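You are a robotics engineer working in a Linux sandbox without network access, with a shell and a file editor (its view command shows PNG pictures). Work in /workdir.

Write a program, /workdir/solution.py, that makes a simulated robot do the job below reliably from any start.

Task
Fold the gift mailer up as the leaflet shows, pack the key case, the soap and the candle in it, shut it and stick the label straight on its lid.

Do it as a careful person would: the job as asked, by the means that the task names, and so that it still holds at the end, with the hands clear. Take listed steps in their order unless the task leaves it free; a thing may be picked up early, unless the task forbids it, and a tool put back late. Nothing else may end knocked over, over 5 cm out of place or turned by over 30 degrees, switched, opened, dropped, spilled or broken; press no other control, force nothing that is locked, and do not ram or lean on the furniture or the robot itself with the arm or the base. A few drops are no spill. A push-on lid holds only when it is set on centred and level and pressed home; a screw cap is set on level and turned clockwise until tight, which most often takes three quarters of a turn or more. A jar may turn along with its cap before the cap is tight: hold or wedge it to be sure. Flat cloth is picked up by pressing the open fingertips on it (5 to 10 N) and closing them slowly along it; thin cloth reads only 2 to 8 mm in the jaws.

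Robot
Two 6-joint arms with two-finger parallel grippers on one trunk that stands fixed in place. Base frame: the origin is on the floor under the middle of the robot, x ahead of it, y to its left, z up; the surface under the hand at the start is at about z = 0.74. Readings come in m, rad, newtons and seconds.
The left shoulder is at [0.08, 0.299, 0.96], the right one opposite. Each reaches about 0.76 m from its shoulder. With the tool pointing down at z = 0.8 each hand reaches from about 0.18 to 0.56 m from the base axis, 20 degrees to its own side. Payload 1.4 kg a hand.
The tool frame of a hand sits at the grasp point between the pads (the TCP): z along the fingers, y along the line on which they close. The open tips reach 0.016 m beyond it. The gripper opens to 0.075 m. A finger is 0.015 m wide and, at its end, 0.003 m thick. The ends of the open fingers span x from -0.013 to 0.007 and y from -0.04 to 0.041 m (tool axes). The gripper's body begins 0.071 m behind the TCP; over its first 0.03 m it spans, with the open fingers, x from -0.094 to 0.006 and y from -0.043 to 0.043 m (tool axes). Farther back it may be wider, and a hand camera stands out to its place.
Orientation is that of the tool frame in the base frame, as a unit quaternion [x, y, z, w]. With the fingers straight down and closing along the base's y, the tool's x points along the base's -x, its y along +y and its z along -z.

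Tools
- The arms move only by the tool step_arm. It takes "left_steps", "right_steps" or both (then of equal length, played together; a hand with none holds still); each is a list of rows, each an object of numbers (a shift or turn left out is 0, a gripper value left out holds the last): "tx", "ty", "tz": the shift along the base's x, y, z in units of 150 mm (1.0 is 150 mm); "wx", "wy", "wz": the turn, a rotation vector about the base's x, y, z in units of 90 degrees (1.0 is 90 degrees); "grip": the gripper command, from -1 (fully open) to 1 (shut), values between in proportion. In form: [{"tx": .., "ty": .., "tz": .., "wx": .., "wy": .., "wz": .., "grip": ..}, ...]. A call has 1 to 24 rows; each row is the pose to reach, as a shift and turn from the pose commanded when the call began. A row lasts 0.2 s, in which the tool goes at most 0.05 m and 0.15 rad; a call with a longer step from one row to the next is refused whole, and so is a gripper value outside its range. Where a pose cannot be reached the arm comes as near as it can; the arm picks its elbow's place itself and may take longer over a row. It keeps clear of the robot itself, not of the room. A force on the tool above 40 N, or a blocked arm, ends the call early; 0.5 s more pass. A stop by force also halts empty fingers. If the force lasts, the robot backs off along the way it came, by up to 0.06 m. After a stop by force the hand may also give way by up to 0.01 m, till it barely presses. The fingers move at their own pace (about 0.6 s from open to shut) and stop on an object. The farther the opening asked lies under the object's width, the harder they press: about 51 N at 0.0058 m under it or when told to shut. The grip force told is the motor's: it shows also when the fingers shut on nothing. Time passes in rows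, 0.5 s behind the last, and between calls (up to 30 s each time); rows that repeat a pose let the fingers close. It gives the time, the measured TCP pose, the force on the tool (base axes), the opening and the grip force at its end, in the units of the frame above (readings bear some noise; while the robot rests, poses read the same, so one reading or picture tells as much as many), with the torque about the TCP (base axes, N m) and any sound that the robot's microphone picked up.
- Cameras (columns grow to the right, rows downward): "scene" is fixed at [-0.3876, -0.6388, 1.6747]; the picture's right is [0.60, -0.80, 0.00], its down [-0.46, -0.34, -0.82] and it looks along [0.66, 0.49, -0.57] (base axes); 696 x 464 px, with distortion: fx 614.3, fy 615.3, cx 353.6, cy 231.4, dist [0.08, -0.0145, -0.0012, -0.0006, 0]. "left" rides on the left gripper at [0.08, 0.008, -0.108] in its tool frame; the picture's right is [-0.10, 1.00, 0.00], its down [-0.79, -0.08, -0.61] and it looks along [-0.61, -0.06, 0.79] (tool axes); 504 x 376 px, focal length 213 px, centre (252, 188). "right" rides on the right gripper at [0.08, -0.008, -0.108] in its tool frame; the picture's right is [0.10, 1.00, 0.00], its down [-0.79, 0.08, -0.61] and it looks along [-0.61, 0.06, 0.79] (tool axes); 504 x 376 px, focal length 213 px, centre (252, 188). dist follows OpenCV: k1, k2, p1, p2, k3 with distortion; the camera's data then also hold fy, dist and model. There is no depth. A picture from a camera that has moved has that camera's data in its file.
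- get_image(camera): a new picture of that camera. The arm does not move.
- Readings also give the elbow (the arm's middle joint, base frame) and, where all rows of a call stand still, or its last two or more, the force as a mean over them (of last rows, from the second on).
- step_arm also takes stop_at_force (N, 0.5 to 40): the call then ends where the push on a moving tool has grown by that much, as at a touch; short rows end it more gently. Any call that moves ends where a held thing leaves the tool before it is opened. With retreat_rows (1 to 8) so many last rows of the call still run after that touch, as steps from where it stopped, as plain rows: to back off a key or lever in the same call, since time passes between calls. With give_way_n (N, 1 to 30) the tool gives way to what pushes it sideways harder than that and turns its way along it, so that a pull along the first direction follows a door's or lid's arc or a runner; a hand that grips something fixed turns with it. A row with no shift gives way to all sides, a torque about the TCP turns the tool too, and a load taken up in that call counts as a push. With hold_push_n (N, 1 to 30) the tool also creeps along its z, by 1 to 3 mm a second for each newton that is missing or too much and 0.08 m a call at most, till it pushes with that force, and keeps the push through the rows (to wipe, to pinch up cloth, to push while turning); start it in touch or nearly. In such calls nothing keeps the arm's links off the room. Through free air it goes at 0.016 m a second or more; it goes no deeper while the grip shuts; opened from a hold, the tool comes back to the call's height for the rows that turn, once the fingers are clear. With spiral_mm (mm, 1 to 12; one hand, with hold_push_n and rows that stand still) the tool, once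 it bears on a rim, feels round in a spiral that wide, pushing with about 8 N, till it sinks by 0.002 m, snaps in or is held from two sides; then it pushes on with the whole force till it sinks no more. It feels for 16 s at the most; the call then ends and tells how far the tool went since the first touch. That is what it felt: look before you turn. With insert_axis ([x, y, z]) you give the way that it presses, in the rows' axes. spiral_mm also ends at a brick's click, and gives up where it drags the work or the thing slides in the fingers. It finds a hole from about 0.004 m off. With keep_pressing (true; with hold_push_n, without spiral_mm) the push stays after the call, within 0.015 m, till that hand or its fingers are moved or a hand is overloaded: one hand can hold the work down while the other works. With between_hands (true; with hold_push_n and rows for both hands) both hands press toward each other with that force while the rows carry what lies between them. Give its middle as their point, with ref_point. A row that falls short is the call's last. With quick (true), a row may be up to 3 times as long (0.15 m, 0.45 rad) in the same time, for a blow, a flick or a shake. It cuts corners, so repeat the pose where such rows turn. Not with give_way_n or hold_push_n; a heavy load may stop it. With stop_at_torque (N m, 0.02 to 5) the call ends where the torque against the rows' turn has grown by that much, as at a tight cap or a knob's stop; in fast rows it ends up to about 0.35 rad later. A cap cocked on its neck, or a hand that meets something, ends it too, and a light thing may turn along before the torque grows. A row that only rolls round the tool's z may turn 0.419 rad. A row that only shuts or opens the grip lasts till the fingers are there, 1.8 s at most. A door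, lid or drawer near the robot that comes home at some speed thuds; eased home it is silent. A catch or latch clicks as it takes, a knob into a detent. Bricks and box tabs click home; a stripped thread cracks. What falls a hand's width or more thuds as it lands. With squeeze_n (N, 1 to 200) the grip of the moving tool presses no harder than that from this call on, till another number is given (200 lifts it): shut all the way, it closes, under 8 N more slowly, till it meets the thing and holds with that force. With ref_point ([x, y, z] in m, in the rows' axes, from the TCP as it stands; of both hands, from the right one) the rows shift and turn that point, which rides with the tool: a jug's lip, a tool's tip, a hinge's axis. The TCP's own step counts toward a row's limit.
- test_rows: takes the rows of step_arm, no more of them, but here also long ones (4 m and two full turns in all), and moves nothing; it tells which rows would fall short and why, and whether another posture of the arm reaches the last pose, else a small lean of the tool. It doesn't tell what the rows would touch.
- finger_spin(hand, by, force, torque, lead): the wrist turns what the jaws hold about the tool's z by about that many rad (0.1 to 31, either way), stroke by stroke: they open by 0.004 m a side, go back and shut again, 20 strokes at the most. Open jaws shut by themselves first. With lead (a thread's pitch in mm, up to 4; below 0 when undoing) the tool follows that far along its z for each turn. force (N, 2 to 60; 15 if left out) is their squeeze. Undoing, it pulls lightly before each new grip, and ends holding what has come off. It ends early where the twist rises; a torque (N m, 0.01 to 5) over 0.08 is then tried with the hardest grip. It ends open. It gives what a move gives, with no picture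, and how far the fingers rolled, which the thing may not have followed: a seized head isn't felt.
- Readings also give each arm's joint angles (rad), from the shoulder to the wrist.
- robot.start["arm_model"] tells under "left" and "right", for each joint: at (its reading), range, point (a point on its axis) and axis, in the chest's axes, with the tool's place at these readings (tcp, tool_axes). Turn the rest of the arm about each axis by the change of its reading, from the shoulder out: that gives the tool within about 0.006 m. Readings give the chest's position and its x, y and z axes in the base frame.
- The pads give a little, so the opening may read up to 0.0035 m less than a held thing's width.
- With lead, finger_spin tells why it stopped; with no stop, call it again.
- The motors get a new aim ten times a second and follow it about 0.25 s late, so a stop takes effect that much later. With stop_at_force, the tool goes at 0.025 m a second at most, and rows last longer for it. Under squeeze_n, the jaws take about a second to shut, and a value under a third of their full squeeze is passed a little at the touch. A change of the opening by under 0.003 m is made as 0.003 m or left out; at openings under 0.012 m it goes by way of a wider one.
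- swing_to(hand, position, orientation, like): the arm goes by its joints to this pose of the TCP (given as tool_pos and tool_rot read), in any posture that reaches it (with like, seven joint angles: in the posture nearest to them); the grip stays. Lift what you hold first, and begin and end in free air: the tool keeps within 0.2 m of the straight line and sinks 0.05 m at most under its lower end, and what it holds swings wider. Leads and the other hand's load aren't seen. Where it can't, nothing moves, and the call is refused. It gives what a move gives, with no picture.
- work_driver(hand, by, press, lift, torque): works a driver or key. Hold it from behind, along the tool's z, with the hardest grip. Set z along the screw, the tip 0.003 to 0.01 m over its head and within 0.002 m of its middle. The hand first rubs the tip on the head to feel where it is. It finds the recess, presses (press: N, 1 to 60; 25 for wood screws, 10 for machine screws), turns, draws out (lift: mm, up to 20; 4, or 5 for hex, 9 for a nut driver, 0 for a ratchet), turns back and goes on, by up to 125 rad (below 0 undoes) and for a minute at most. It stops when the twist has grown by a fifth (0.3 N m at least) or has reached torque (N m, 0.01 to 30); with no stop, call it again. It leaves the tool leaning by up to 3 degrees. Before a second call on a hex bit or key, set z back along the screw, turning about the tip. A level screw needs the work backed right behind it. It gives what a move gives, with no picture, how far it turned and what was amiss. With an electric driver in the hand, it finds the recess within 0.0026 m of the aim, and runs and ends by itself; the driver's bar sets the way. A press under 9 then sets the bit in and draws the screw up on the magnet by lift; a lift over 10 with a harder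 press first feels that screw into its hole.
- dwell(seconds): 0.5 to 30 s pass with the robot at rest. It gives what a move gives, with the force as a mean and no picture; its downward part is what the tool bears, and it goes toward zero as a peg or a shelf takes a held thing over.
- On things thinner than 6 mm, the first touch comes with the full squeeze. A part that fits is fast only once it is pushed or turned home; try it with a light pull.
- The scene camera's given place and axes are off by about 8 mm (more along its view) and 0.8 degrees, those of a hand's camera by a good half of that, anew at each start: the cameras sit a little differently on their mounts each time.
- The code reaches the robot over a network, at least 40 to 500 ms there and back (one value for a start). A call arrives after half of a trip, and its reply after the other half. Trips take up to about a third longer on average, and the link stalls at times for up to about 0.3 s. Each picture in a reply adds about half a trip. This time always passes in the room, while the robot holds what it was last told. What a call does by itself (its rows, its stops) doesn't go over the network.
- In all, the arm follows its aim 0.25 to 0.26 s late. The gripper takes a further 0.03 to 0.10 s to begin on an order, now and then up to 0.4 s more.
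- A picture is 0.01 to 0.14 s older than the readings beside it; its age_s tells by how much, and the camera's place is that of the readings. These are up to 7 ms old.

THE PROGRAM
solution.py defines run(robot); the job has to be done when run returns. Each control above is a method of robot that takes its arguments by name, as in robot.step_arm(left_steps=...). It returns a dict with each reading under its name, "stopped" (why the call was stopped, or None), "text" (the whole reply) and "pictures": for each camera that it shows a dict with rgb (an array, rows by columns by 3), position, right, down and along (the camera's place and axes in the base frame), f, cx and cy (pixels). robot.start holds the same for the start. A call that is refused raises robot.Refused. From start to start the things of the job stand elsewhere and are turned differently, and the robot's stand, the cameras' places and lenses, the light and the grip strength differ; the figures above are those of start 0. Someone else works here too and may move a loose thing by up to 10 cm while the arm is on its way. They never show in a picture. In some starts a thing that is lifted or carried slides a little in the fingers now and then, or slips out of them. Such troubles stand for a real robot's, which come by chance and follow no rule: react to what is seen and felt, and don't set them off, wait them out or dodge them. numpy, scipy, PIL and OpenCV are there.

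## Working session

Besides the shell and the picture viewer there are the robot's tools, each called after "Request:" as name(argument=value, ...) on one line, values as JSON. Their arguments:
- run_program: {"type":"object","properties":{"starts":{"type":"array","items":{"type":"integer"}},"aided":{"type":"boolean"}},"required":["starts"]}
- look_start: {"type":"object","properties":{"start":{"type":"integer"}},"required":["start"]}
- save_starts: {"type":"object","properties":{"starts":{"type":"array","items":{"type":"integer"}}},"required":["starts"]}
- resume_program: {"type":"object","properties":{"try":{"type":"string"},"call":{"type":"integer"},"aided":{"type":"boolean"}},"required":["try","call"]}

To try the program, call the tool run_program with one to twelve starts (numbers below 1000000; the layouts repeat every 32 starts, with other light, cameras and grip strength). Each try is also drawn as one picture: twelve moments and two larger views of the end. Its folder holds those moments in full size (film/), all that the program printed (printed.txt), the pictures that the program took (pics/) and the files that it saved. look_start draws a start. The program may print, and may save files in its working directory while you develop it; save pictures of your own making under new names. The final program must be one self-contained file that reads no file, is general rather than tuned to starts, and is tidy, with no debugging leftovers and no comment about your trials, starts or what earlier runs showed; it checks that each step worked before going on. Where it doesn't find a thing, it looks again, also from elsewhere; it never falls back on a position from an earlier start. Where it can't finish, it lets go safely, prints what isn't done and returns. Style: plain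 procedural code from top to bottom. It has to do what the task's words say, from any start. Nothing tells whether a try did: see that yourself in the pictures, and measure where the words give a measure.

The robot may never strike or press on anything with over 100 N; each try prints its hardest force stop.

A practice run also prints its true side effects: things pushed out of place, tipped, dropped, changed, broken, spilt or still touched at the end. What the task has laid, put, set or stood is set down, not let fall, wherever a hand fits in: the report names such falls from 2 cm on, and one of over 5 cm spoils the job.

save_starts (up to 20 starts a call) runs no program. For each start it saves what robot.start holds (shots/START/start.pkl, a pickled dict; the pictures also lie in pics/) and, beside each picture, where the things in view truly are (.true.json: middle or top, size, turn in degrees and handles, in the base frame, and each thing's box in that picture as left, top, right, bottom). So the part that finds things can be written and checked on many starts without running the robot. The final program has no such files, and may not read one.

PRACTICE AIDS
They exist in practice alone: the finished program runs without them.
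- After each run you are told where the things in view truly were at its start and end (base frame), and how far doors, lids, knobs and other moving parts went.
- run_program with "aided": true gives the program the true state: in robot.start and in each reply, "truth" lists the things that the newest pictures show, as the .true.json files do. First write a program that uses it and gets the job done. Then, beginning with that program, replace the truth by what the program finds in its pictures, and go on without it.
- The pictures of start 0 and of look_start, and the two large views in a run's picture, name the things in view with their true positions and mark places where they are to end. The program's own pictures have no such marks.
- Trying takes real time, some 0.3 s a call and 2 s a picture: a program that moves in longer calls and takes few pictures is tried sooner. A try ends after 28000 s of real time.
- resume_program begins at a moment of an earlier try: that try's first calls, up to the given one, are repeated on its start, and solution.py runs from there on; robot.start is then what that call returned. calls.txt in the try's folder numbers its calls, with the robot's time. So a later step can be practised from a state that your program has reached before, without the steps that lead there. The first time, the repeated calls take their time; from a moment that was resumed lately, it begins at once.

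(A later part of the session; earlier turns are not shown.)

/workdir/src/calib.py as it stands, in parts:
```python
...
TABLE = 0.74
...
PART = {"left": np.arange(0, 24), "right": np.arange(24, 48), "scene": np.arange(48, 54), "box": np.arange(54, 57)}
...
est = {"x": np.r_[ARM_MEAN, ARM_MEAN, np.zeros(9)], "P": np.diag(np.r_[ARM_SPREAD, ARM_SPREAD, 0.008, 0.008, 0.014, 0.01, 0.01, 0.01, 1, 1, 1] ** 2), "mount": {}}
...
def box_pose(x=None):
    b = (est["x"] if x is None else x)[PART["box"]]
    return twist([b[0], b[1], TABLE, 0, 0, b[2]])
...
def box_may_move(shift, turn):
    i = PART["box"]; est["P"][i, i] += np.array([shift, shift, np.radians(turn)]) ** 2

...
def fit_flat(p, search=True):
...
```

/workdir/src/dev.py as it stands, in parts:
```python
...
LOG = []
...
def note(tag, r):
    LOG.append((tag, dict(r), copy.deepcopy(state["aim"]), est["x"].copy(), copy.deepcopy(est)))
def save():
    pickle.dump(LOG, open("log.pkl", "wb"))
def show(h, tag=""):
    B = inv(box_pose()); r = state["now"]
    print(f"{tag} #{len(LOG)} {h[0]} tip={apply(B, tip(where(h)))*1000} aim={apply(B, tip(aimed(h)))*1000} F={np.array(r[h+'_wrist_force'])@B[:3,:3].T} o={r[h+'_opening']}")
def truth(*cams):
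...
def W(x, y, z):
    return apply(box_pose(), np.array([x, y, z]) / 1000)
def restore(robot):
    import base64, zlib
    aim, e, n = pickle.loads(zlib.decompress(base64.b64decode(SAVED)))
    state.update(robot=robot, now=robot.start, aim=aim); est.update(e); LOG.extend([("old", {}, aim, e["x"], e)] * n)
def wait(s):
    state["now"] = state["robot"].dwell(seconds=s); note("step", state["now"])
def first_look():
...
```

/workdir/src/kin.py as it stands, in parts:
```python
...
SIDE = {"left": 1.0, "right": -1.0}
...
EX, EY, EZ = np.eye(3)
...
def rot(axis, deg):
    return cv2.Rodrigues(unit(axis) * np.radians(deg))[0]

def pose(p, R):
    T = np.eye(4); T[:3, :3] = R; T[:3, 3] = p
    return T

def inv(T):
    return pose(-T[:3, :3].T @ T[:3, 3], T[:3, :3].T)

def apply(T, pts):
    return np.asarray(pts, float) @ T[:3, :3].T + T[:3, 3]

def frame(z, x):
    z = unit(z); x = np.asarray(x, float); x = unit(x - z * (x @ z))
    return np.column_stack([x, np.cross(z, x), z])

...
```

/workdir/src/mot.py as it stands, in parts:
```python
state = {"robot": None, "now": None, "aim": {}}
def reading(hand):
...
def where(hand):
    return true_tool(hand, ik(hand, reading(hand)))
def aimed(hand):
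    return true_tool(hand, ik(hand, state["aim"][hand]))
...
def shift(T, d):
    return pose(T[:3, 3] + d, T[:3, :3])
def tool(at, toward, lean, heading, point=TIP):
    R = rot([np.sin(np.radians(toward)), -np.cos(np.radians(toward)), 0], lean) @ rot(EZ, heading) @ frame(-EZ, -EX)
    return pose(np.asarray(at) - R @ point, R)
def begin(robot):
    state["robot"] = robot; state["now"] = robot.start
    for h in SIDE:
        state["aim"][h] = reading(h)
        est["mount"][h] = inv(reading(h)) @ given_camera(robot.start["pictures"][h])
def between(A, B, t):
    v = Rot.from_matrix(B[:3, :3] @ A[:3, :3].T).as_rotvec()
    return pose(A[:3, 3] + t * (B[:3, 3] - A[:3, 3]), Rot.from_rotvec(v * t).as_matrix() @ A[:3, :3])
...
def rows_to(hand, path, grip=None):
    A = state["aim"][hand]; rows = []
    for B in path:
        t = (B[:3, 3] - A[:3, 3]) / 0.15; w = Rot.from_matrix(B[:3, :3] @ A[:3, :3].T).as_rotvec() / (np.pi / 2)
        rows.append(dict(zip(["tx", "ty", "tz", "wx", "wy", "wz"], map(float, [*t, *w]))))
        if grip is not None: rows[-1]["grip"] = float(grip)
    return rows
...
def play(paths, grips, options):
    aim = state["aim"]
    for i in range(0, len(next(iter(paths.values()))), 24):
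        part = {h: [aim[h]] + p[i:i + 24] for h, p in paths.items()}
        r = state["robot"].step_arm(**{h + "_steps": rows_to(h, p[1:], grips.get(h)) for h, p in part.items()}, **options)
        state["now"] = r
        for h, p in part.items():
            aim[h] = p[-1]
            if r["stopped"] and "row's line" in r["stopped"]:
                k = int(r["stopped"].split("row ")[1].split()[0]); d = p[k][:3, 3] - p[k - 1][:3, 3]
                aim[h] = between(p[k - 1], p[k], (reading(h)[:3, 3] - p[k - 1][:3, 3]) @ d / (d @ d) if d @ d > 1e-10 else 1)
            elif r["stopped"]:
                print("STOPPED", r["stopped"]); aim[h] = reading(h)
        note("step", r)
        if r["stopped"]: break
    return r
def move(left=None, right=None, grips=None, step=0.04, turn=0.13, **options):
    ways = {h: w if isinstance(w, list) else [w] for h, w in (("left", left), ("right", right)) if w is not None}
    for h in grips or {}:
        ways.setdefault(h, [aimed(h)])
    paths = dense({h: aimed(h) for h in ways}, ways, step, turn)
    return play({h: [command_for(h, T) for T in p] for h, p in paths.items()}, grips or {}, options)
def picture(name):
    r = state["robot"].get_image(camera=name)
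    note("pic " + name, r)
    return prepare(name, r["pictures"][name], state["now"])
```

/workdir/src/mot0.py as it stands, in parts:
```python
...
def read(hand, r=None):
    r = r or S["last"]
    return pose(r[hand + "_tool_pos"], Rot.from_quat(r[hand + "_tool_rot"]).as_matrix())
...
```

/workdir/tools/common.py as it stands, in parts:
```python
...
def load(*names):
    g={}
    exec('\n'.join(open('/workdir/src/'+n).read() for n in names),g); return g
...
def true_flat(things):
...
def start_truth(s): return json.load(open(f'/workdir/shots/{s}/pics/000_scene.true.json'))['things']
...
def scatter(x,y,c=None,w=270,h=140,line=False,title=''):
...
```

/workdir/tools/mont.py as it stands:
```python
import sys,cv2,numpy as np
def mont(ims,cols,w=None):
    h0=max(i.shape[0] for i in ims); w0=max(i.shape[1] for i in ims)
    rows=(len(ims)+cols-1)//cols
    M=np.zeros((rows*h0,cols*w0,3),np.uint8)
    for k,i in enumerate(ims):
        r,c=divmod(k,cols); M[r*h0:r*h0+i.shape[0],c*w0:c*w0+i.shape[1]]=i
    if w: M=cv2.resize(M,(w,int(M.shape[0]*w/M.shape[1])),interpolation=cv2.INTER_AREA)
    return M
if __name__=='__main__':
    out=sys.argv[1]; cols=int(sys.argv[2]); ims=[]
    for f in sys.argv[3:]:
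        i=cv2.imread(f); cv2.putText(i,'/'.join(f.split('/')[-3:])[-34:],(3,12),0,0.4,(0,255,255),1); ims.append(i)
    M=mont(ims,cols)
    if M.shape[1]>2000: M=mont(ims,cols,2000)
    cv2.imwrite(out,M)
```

View /workdir/tmp/m.png

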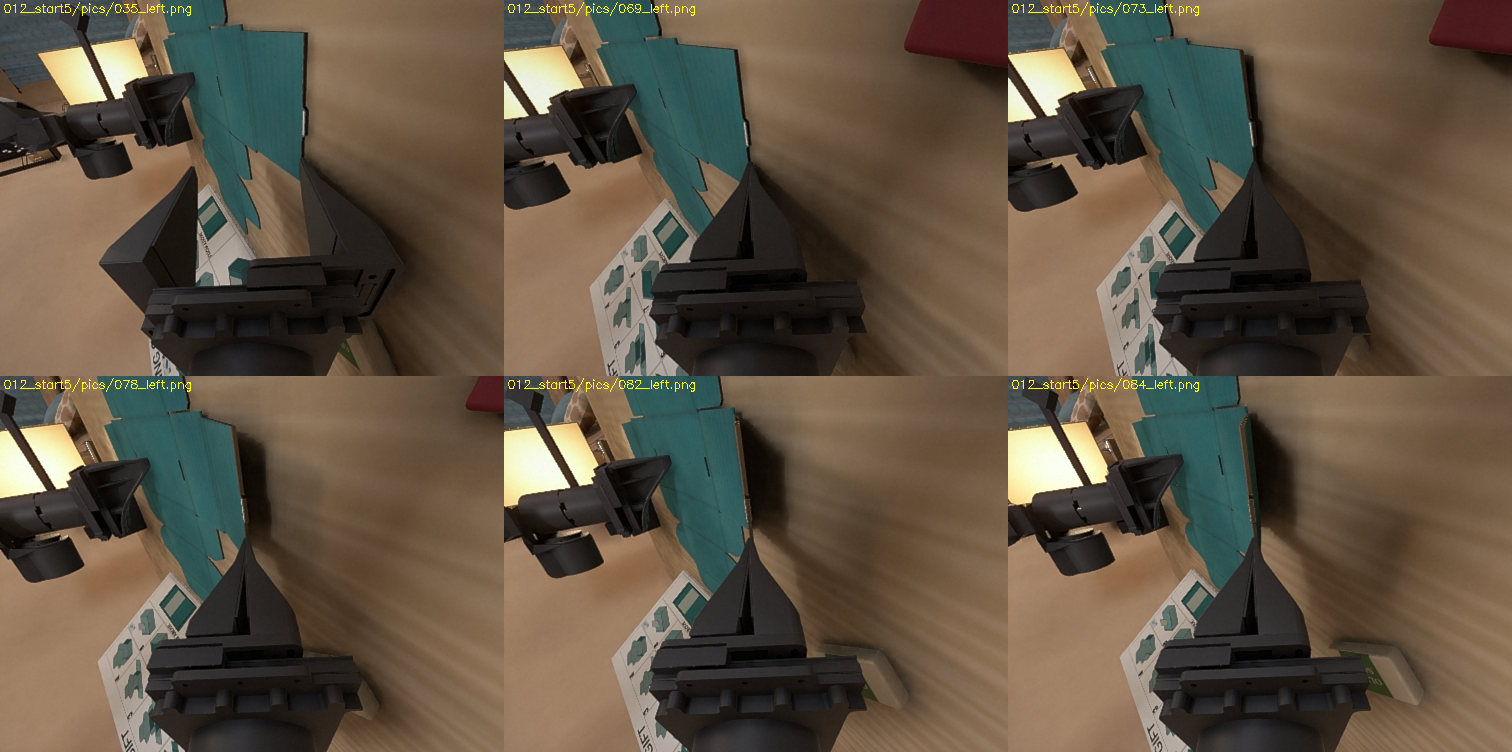

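View /workdir/tmp/m2.png

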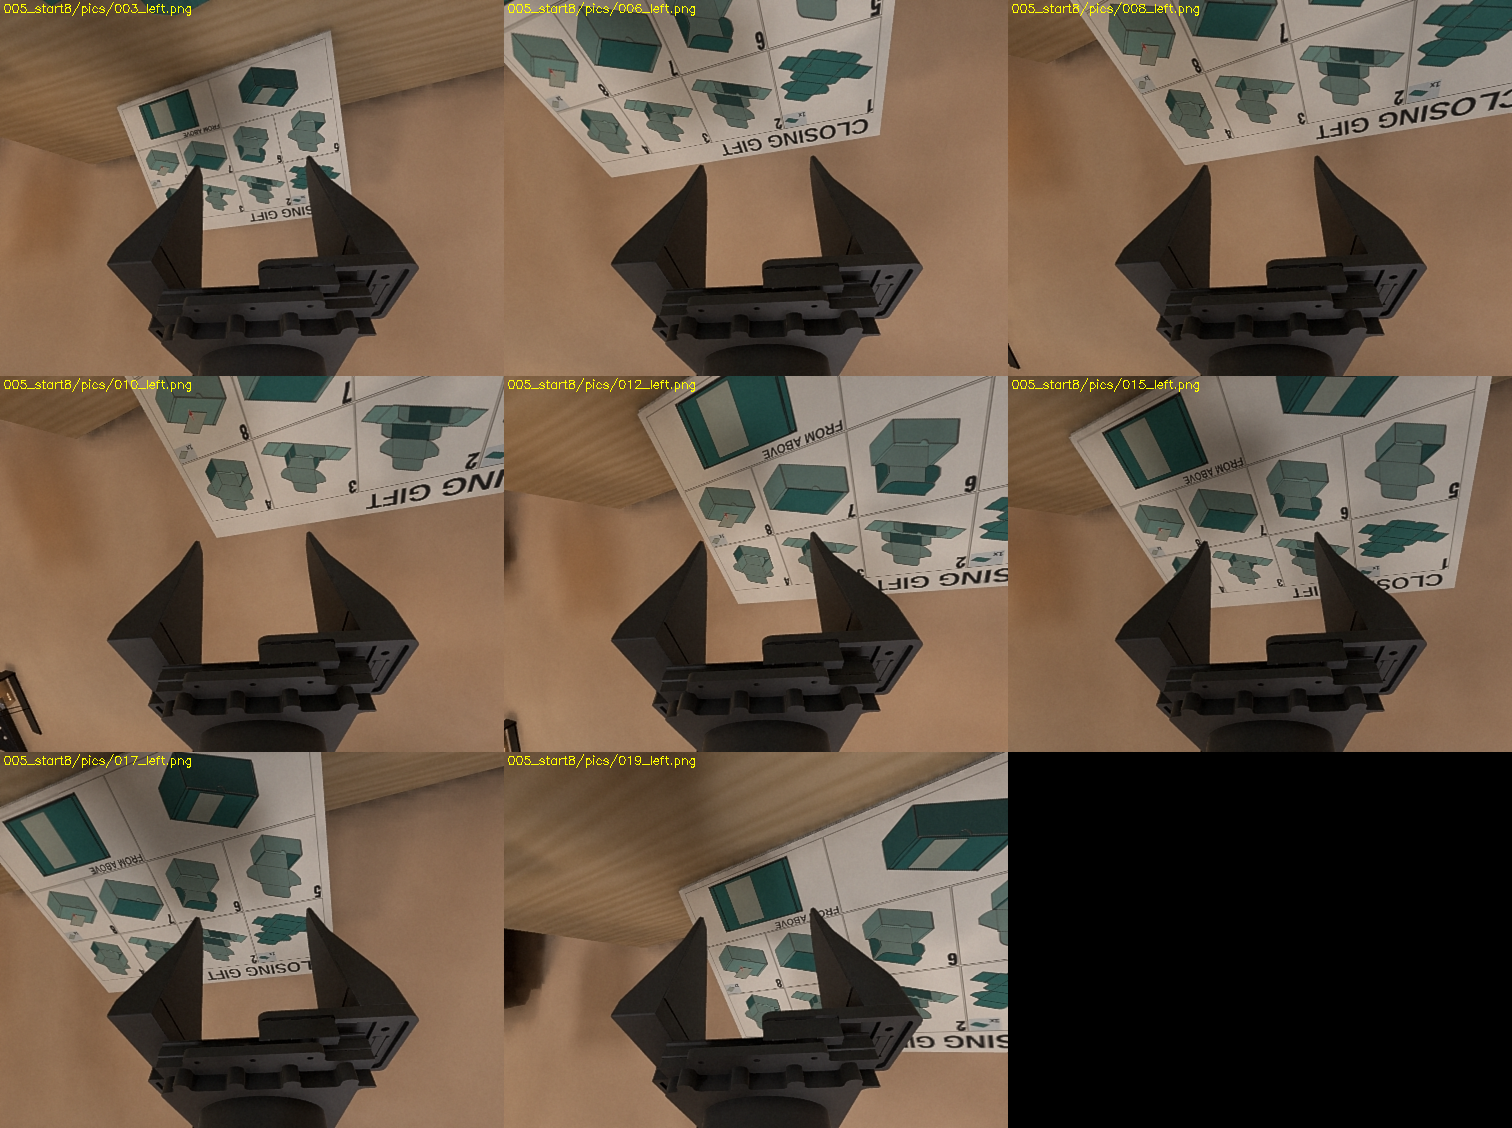

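```bash
cd /workdir
python3 - <<'E'
import sys; sys.path.insert(0,'tools')
from common import *
g=load('kin.py','calib.py')
print(sorted({t['name'] for s in range(32) for t in start_truth(s)}))
ims=[]
for s in range(32):
    th={}
    for c in('scene','left','right'):
        for t in json.load(open(f'shots/{s}/pics/000_{c}.true.json'))['things']: th[t['name']]=t
    im=np.full((220,300,3),255,'u1')
    P=lambda p:(np.c_[150-np.array(p)[:,1]*250,210-np.array(p)[:,0]*250]).astype(np.int32)
    for v in(0.2,0.7): cv2.polylines(im,[P([[v,-.6],[v,.6]])],0,(200,200,200))
    cv2.polylines(im,[P([[0,0],[.8,0]])],0,(200,200,200))
    for y in(.3,-.3): cv2.circle(im,tuple(map(int,P([[.06,y]])[0])),122,(255,200,200))
    M=true_flat(th.values()); B=g['apply'](M,np.c_[g['BLANK'],np.zeros(len(g['BLANK']))])
    cv2.fillPoly(im,[P(B)],(140,140,40))
    for n,c in(('key case',(0,0,160)),('soap',(0,160,0)),('candle',(0,180,220)),('label',(0,0,0))):
        if n in th:
            t=th[n];R=g['rot']([0,0,1],t['yaw'])[:2,:2];h=np.array(t['size'][:2])/2
            cv2.fillPoly(im,[P(np.array([[1,1],[1,-1],[-1,-1],[-1,1]])*h@R.T+t['centre'][:2])],c)
    cv2.putText(im,str(s),(3,14),0,.5,(0,0,0));cv2.rectangle(im,(0,0),(299,219),(0,0,0));ims.append(im)
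cv2.imwrite('tmp/m.png',mont(ims,6))
print(th['label'],th['soap'])
E
```

```text
['candle', 'cream table lamp', 'gift mailer', 'gift mailer back wall', 'gift mailer front wall', 'gift mailer inside', 'gift mailer left back ear', 'gift mailer left front ear', 'gift mailer left inner wall', 'gift mailer left lid wing', 'gift mailer left outer wall', 'gift mailer left wall top', 'gift mailer lid', 'gift mailer right back ear', 'gift mailer right front ear', 'gift mailer right inner wall', 'gift mailer right lid wing', 'gift mailer right outer wall', 'gift mailer right wall top', 'gift mailer tuck flap', 'key case', 'label', 'label feeder', 'soap']
{'name': 'label', 'centre': [0.539, -0.316, 0.815], 'size': [0.06, 0.09, 0.0], 'yaw': -53.0, 'tilt': 0, 'foot_top_z': [0.814, 0.816], 'box': [44, 228, 108, 264]} {'name': 'soap', 'centre': [0.513, 0.421, 0.748], 'size': [0.075, 0.046, 0.017], 'yaw': -156.0, 'tilt': 0, 'foot_top_z': [0.74, 0.757], 'box': [418, 209, 450, 240]}
```

View /workdir/tmp/m.png

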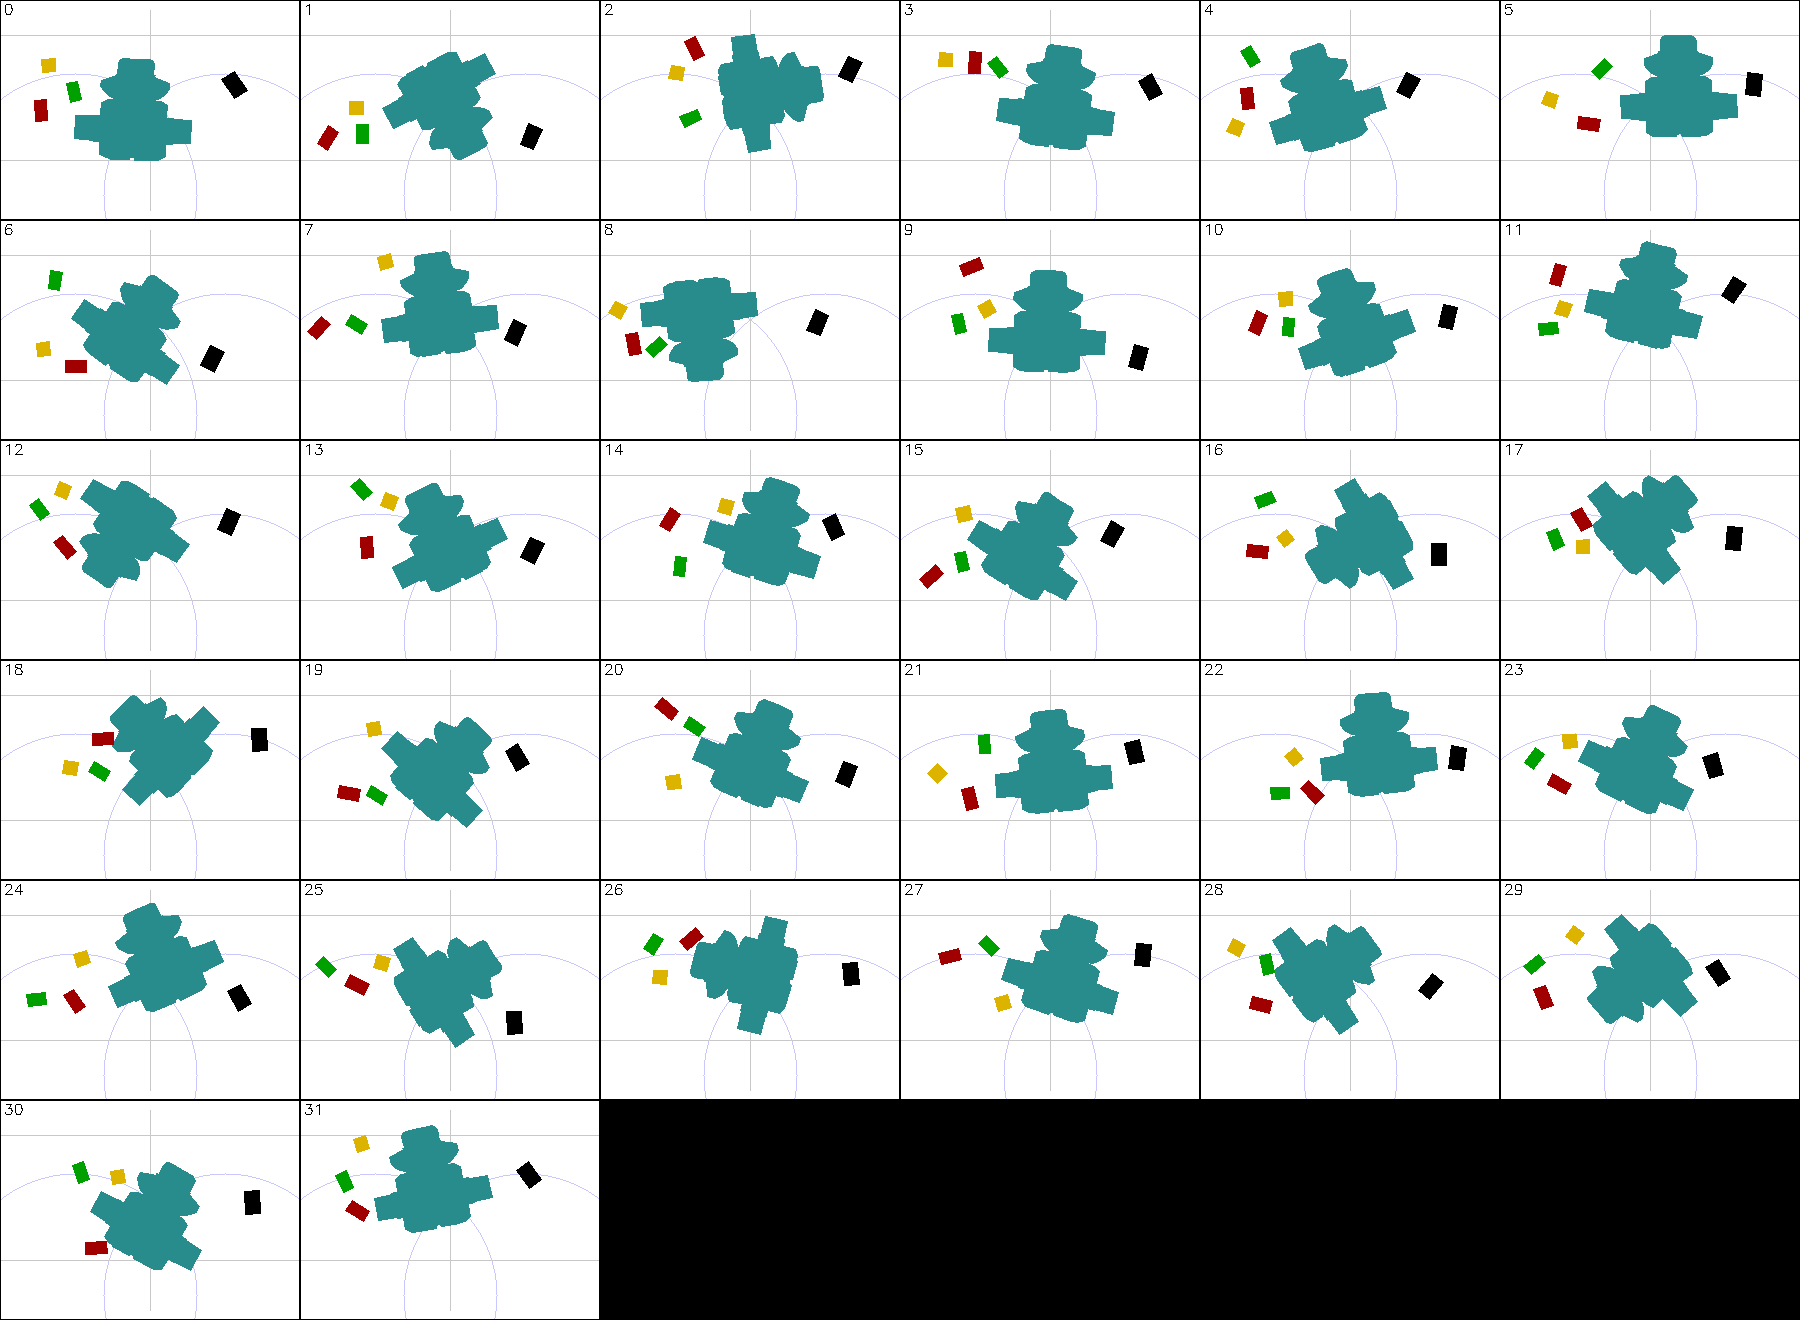

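```bash
cd /workdir && python3 - <<'E'
import re
s=open('src/mot.py').read()
s=s.replace('''        r = state["robot"].step_arm(**{h + "_steps": rows_to(h, p[1:], grips.get(h)) for h, p in part.items()}, **options)
''','''        rows = {h + "_steps": rows_to(h, p[1:], grips.get(h)) for h, p in part.items()}
        if CHECK:
            t = state["robot"].test_rows(**rows); note("test", t)
            if "fall short" in t["text"]: print("SHORT", len(LOG), t["text"][:260].replace("\\n", " "))
        r = state["robot"].step_arm(**rows, **options)
''')
s=s.replace('state = {','CHECK = True\nstate = {',1)
s+='''
def on_box(x, y, z):
    return apply(box_pose(), np.array([x, y, z]) / 1000)
def box_yaw():
    return np.degrees(est["x"][PART["box"]][2])
def facing(at, push, back, side, flip, point=None):
    """Hand pose whose jaw line points along the azimuth push (mailer frame), leaning back from it and sideways."""
    n = rot(EZ, push + box_yaw()) @ EX; e = np.cross(EZ, n)
    R = rot(e, -back) @ rot(n, side) @ frame(-EZ, e * flip)
    if point is None:
        point = np.array([0.006 if R[2, 0] < 0 else -0.005, 0.002 * np.sign(R[:, 1] @ n), 0.016])
    return pose(np.asarray(at) - R @ point, R)
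'''
open('src/mot.py','w').write(s)
E
cat > src/p2.py <<'E'
def slide(hand, goal, yaw):
    s = SIDE[hand]; B = box_pose(); G = pose([*goal, TABLE], rot(EZ, yaw))
    T = lambda z: tool(on_box(-20 * s, 0, z), 0, 0, box_yaw() + 90)
    move(**{hand: T(60)}, grips={hand: -1}); move(**{hand: [T(10), T(-2)]}, step=0.01); show(hand, "press")
    path = [between(B, G, t) @ inv(B) @ T(-2) for t in np.linspace(0, 1, 6)[1:]]
    move(**{hand: path}, step=0.015, turn=0.06); show(hand, "dragged")
    est["x"][PART["box"]] = [*goal, np.radians(yaw)]; box_may_move(0.004, 2)
    move(**{hand: shift(path[-1], [0, 0, 0.08])})
def run(robot):
  try:
    begin(robot); first_look()
    slide("left", [0.38, 0.0], -90)
    print(fit_flat(truth("left")), est["x"][PART["box"]] * [1000, 1000, 57.3])
    move(left=tool(W(-60,20,100),-90,30,0), right=tool(W(60,-100,100),90,20,0), grips={"left":1,"right":1})
    print(fit_flat(picture("right")), est["x"][PART["box"]] * [1000, 1000, 57.3], len(LOG))
  finally: save()
E
tools/b.sh kin.py calib.py mot.py dev.py p2.py; cat tools/b.sh tools/ck.py
```

```text
built
#!/bin/bash
# build solution.py from the named source parts
cd /workdir/src; cat "$@" > ../solution.py; cd ..; python3 -m py_compile solution.py && echo built
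import sys,pickle,base64,zlib
run,n=sys.argv[1],int(sys.argv[2])
L=pickle.load(open(f'/workdir/runs/{run}/log.pkl','rb'));e=L[n-1]
assert e[0]=='step',e[0]
open('/workdir/src/saved.py','w').write('SAVED = %r\n'%base64.b64encode(zlib.compress(pickle.dumps((e[2],e[4],n)))).decode())
```

Request:
run_program(starts=[9], aided=true)

```text
start 9: the program ran to its end; ended at 47 s after 37 calls; force stops 0; side effects: none; picture: runs/013_start9/film.png
truly, at the start (base frame, m): gift mailer middle [0.353, 0.012, 0.741], turned -91.0 degrees; key case middle [0.653, 0.314, 0.748], turned 112.0 degrees; gift mailer inside top [0.357, 0.012, 0.743], turned -91.0 degrees; soap middle [0.425, 0.365, 0.748], turned 13.0 degrees; candle middle [0.485, 0.252, 0.749], turned -59.0 degrees; label middle [0.29, -0.354, 0.815], turned -105.0 degrees; label feeder middle [0.327, -0.364, 0.777], turned -105.0 degrees; gift mailer left inner wall middle [0.359, 0.21, 0.741], turned to -0.0 degrees (shut 90.0, open 0.0); gift mailer left wall top middle [0.358, 0.173, 0.741], turned to -0.0 degrees (shut 90.0, open 0.0); gift mailer left outer wall middle [0.357, 0.135, 0.741], turned to -0.0 degrees (shut 90.0, open 0.0); gift mailer left front ear middle [0.272, 0.122, 0.741], turned to -0.0 degrees (shut 90.0, open 0.0); gift mailer left back ear middle [0.441, 0.118, 0.741], turned to 0.0 degrees (shut 90.0, open 0.0); gift mailer front wall middle [0.268, 0.014, 0.741], turned to 0.0 degrees (shut 90.0, open 0.0); gift mailer left lid wing middle [0.526, 0.11, 0.741], turned to 0.0 degrees (shut 90.0, open 0.0); gift mailer back wall middle [0.44, 0.01, 0.741], turned to -0.0 degrees (shut 90.0, open 0.0); gift mailer right inner wall middle [0.348, -0.186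, 0.741], turned to -0.0 degrees (shut 90.0, open 0.0)
truly, at the end (base frame, m): gift mailer middle [0.358, 0.009, 0.742], turned -91.0 degrees; key case middle [0.653, 0.314, 0.748], turned 112.0 degrees; gift mailer inside top [0.362, 0.009, 0.743], turned -91.0 degrees; soap middle [0.425, 0.365, 0.748], turned 13.0 degrees; candle middle [0.485, 0.252, 0.749], turned -59.0 degrees; label middle [0.29, -0.354, 0.815], turned -105.0 degrees; gift mailer right front ear middle [0.271, -0.097, 0.742], turned to 0.0 degrees (shut 90.0, open 0.0); gift mailer left outer wall middle [0.361, 0.132, 0.742], turned to -0.0 degrees (shut 90.0, open 0.0); gift mailer front wall middle [0.272, 0.011, 0.742], turned to 0.1 degrees (shut 90.0, open 0.0); gift mailer left back ear middle [0.445, 0.115, 0.742], turned to 0.0 degrees (shut 90.0, open 0.0); gift mailer back wall middle [0.444, 0.007, 0.741], turned to 0.0 degrees (shut 90.0, open 0.0); gift mailer left wall top middle [0.361, 0.17, 0.742], turned to 0.0 degrees (shut 90.0, open 0.0); gift mailer left front ear middle [0.276, 0.118, 0.742], turned to 0.0 degrees (shut 90.0, open 0.0); gift mailer right outer wall middle [0.355, -0.114, 0.742], turned to -0.0 degrees (shut 90.0, open 0.0); gift mailer left inner wall middle [0.362, 0.206, 0.742], turned to 0.0 degrees (shut 90.0, open 0.0); gift mailer right wall top middle [0.355, -0.152, 0.742], turned to -0.0 degrees (shut 90.0, open 0.0)
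truly, parts that move: gift mailer left inner wall turns from 90 (shut) to 0 (open) degrees: -0 at the start, -0 to -0 on the way, 0 at the end; gift mailer left wall top turns from 90 (shut) to 0 (open) degrees: -0 at the start, -0 to -0 on the way, 0 at the end; gift mailer left outer wall turns from 90 (shut) to 0 (open) degrees: -0 at the start, -0 to -0 on the way, -0 at the end; gift mailer left front ear turns from 90 (shut) to 0 (open) degrees: -0 at the start, -0 to -0 on the way, 0 at the end; gift mailer left back ear turns from 90 (shut) to 0 (open) degrees: 0 at the start, 0 to 0 on the way, 0 at the end; gift mailer front wall turns from 90 (shut) to 0 (open) degrees: 0 at the start, 0 to 0.1 on the way, 0.1 at the end; gift mailer left lid wing turns from 90 (shut) to 0 (open) degrees: 0 at the start, 0 to 0 on the way, 0 at the end; gift mailer back wall turns from 90 (shut) to 0 (open) degrees: -0 at the start, -0 to -0 on the way, 0 at the end
True True [326.7   0.9   4.2][246.2   0.9   5.6][230.7   0.9   1. ][191.3   0.9   5.8][224.1   0.9   2.3][180.7   0.9   1.1][160.5   0.9   4.4][354.5   9.4 268.3]
press #29 l tip=[-20.    0.2   3.9] aim=[-20.   0.  -2.] F=[ 2.3  3.5 11.3] o=0.0749
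dragged #31 l tip=[-17.7   7.2   5. ] aim=[-11.3  25.2  -2. ] F=[-3.  -4.8  6.3] o=0.0749
   truth [0.358, 0.009, 0.742] -91.0 0 {}
(np.float64(146.86766100981734), np.float64(0.9065905000606008), 37.65178962655598) [360.4   4.7 -90.9]
(np.float64(232.49546148125205), np.float64(0.922601037624016), 7.055065069322035) [360.    4.9 -91.4] 37
```

```bash
cd /workdir && cat > tools/stiff.py <<'E'
import sys; sys.path.insert(0,'tools')
from common import *
g=load('kin.py','calib.py'); from scipy.spatial.transform import Rotation as Rot
D=[];T=[]
for run in sys.argv[1:]:
    L=pickle.load(open(f'runs/{run}/log.pkl','rb'))
    for e in L:
        if e[0]!='step' or e[1].get('stopped'): continue
        r=e[1]
        for h in('left','right'):
            q=np.delete(r[h+'_joint angles'],2); qa=g['ik'](h,e[2][h]); Tt,P,A=g['fk'](h,q,True)
            F=np.array(r[h+'_wrist_force']);M=np.array(r[h+'_moment'])
            tau=[A[i]@(np.cross(Tt[:3,3]-P[i],F)+M) for i in range(6)]
            D.append(q-qa);T.append(tau)
D=np.array(D);T=np.array(T);k=np.abs(D).max(1)<0.3;D=D[k];T=T[k]
cv2.imwrite('tmp/m.png',mont([scatter(D[:,i]*57.3,T[:,i],w=400,h=260,title=f'J{i+1}') for i in range(6)],3))
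for i in range(6): print(i,np.polyfit(D[:,i],T[:,i],1))
E
python3 tools/stiff.py 013_start9 012_start5 011_start5 010_start5 2>&1 | tail -8; ls runs
```

```text
Traceback (most recent call last):
  File "/workdir/tools/stiff.py", line 6, in <module>
    L=pickle.load(open(f'runs/{run}/log.pkl','rb'))
                  ~~~~^^^^^^^^^^^^^^^^^^^^^^^^^^^^
FileNotFoundError: [Errno 2] No such file or directory: 'runs/010_start5/log.pkl'
002_start1
004_start5
005_start8
006_start5
007_start5
008_start5
009_start5
010_start13
010_start20
010_start21
010_start9
011_start5
012_start5
013_start9
```

View /workdir/tmp/m.png

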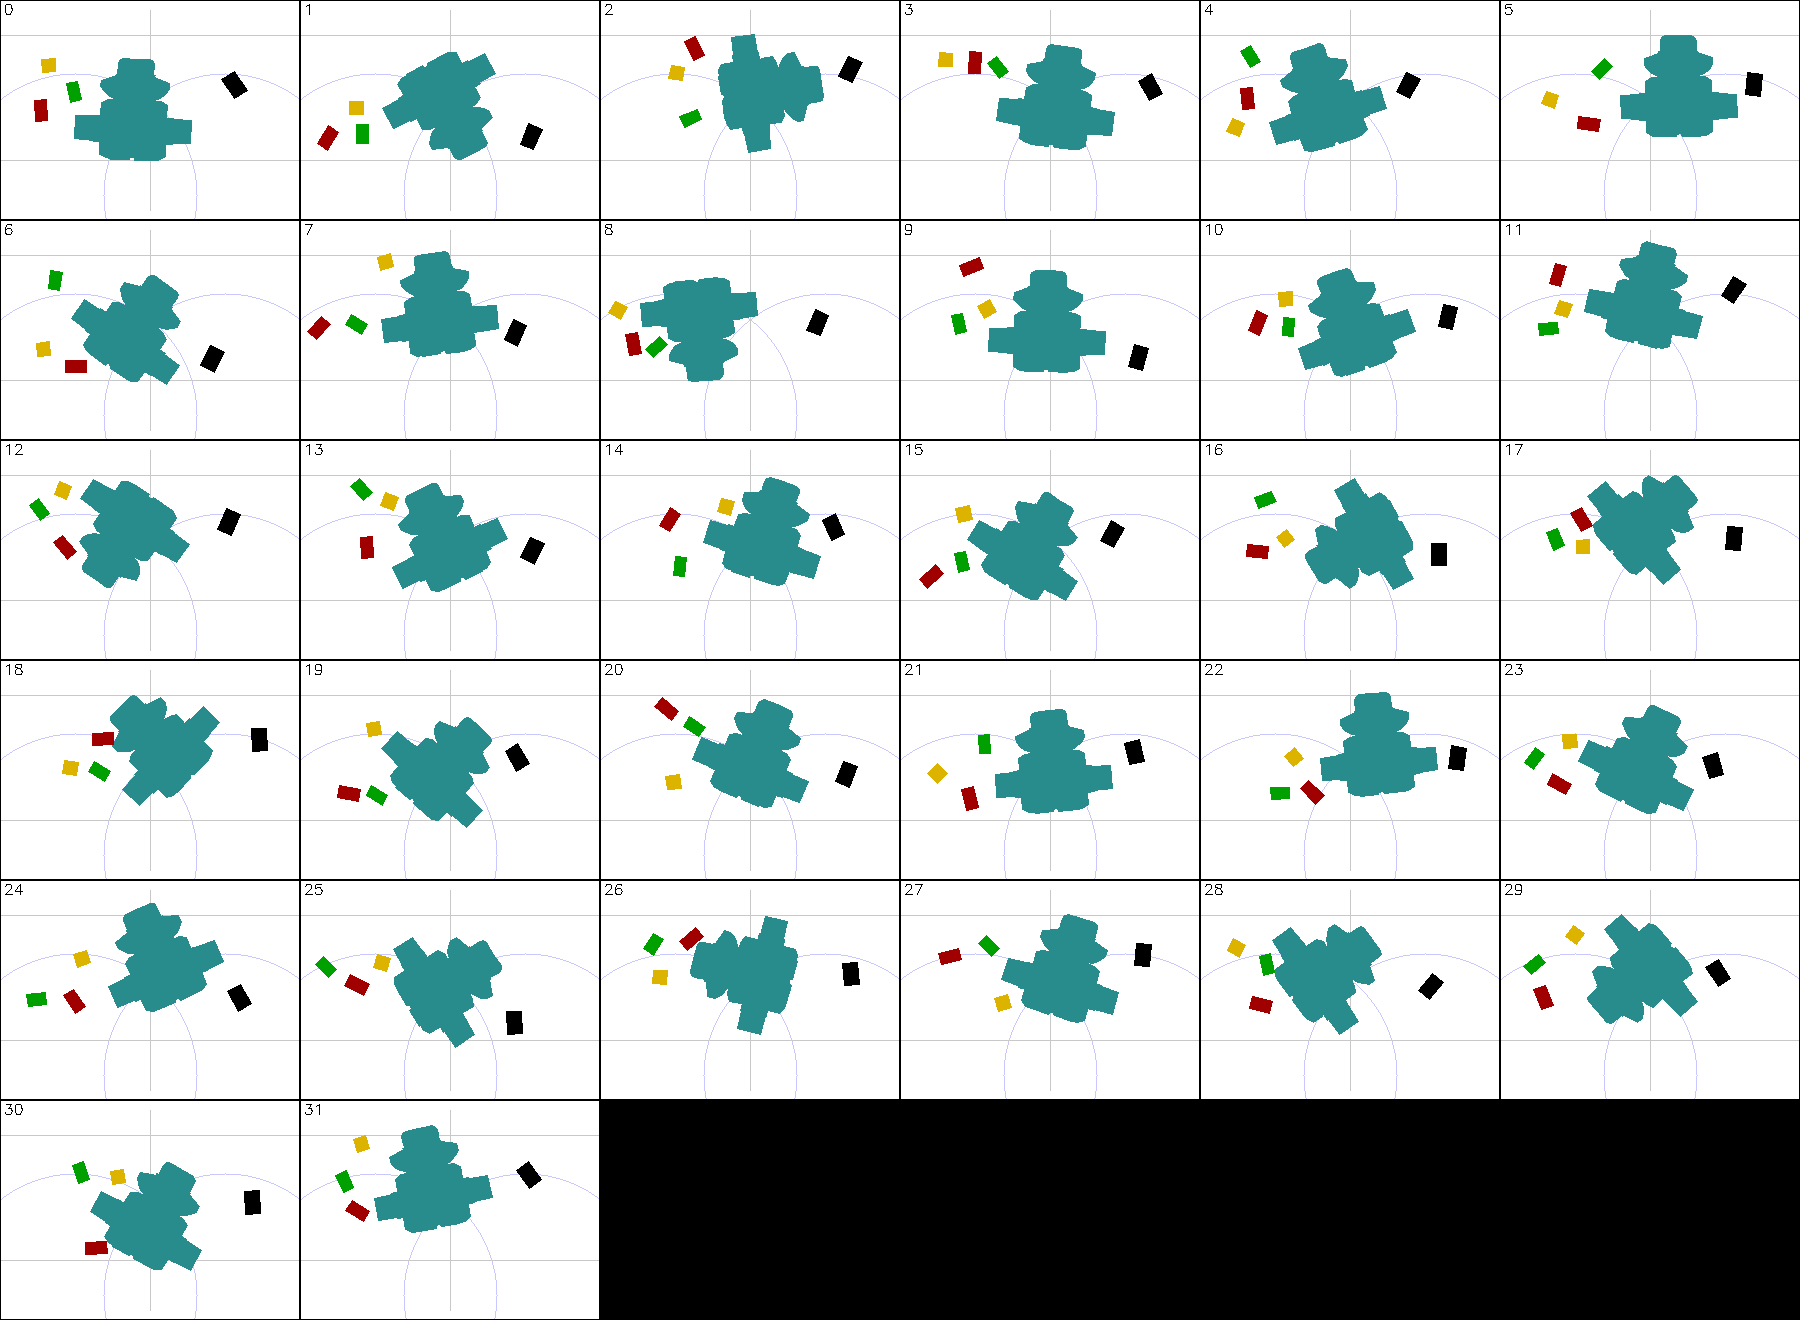

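```bash
cd /workdir && python3 tools/stiff.py 013_start9 012_start5 011_start5 2>&1 | tail -8; cp tmp/m.png tmp/stiff.png; python3 - <<'E'
import pickle
L=pickle.load(open('/workdir/runs/013_start9/log.pkl','rb'))
for i in (27,28,29,30): print(i,L[i][0],L[i][1]['text'][:500],'\n')
E
sed -n 1,8p runs/013_start9/calls.txt | cut -c1-150; tail -3 runs/013_start9/calls.txt | cut -c1-150
```

```text
0 [58.17 -0.31]
1 [118.09  -0.32]
2 [ 2.97 -0.27]
3 [4.8  0.09]
4 [17.26 -0.03]
5 [ 3.67 -0.  ]
27 test every row is in reach 

28 step time: 39.7
left_tool_pos: [0.3562, 0.0335, 0.7588]
left_tool_rot: [0.023, 1.0, 0.013, -0.004]
left_wrist_force: [3.4, -2.4, 11.3]
left_moment: [0.22, -0.04, -0.05]
left_opening: 0.0749
left_grip_force: 0.1
left_joint angles: [0.674, 0.876, 0.0, 1.478, 0.808, 1.588, 0.628]
left_elbow: [0.2339, 0.1608, 1.1291]
right_tool_pos: [0.2197, -0.4498, 0.9962]
right_tool_rot: [0.174, 0.985, -0.001, 0.001]
right_wrist_force: [-0.8, 1.1, -0.6]
right_moment: [-0.06, -0.01, 0.01]
right_opening: 0.0749
right_gr 

29 test every row is in reach 

30 step time: 41.6
left_tool_pos: [0.364, 0.0307, 0.7599]
left_tool_rot: [0.015, 0.999, 0.024, -0.038]
left_wrist_force: [-4.7, 3.1, 6.3]
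left_moment: [-0.2, -0.01, -0.1]
left_opening: 0.0749
left_grip_force: 0.0
left_joint angles: [0.658, 0.967, 0.0, 1.312, 0.951, 1.564, 0.628]
left_elbow: [0.248, 0.155, 1.1102]
right_tool_pos: [0.2197, -0.4498, 0.9962]
right_tool_rot: [0.174, 0.985, -0.001, 0.001]
right_wrist_force: [-0.2, 0.6, 0.1]
right_moment: [0.0, -0.01, 0.0]
right_opening: 0.0749
right_grip_forc 

1 0.2 s test_rows
2 2.2 s step_arm
3 2.4 s get_image
4 3.0 s test_rows
5 5.7 s step_arm
6 5.9 s get_image
7 6.2 s test_rows
8 8.7 s step_arm
35 43.6 s test_rows
36 46.5 s step_arm
37 46.6 s get_image
```

View /workdir/tmp/stiff.png

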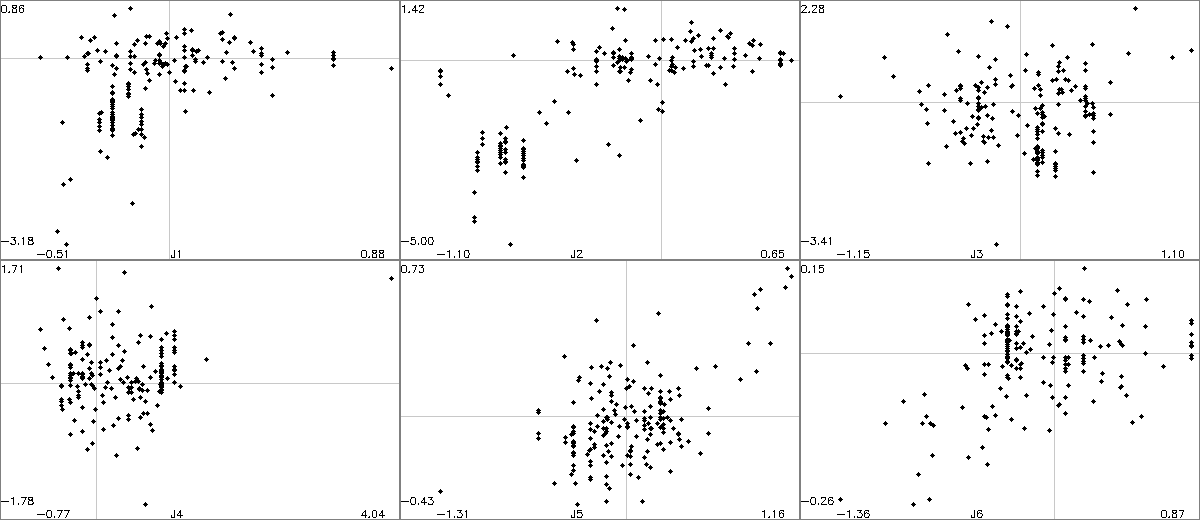

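```bash
cd /workdir && cat >> src/dev.py <<'E'
def mark(name):
    wait(0.5); print("MARK", name, len(LOG))
def spot(h, point, tag=""):
    B = inv(box_pose()); r = state["now"]
    print(f"{tag} {h[0]} pt={apply(B, apply(where(h), point))*1000} aim={apply(B, apply(aimed(h), point))*1000} F={np.array(r[h+'_wrist_force'])@B[:3,:3].T}", end=" ")
E
cat > src/p3.py <<'E'
def run(robot):
  try:
    restore(robot); fit_flat(picture("right"))
    P = lambda z: tool(W(-60, 25, z), -80, 35, -60)
    R = lambda p: facing(p, 90, 12, 20, -1)
    pt = apply(inv(R(np.zeros(3))), np.zeros(3))
    move(left=P(20), right=R(W(50, -126, 20)))
    move(left=P(-3), right=R(W(50, -126, 4)), step=0.01); show("left")
    move(right=R(W(50, -126, -1))); spot("right", pt); print()
    move(right=R(W(50, -113, -1)), step=0.004); spot("right", pt); show("left")
    arc = lambda a, r: W(50, -51.5 - r * np.cos(np.radians(a)), r * np.sin(np.radians(a)))
    for a in (8, 20, 35):
        move(right=R(arc(a, 61)), step=0.005); spot("right", pt); truth("right")
    for a in (60, 90, 105):
        move(right=R(arc(a, 55)), step=0.008); spot("right", pt); truth("right")
    move(right=R(arc(60, 65)), step=0.008); spot("right", pt); truth("right")
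    wait(5); truth("right")
    move(right=R(W(80, -100, 110))); mark("front up")
  finally: save()
E
python3 tools/ck.py 013_start9 36; tools/b.sh kin.py calib.py mot.py dev.py saved.py p3.py
```

```text
built
```

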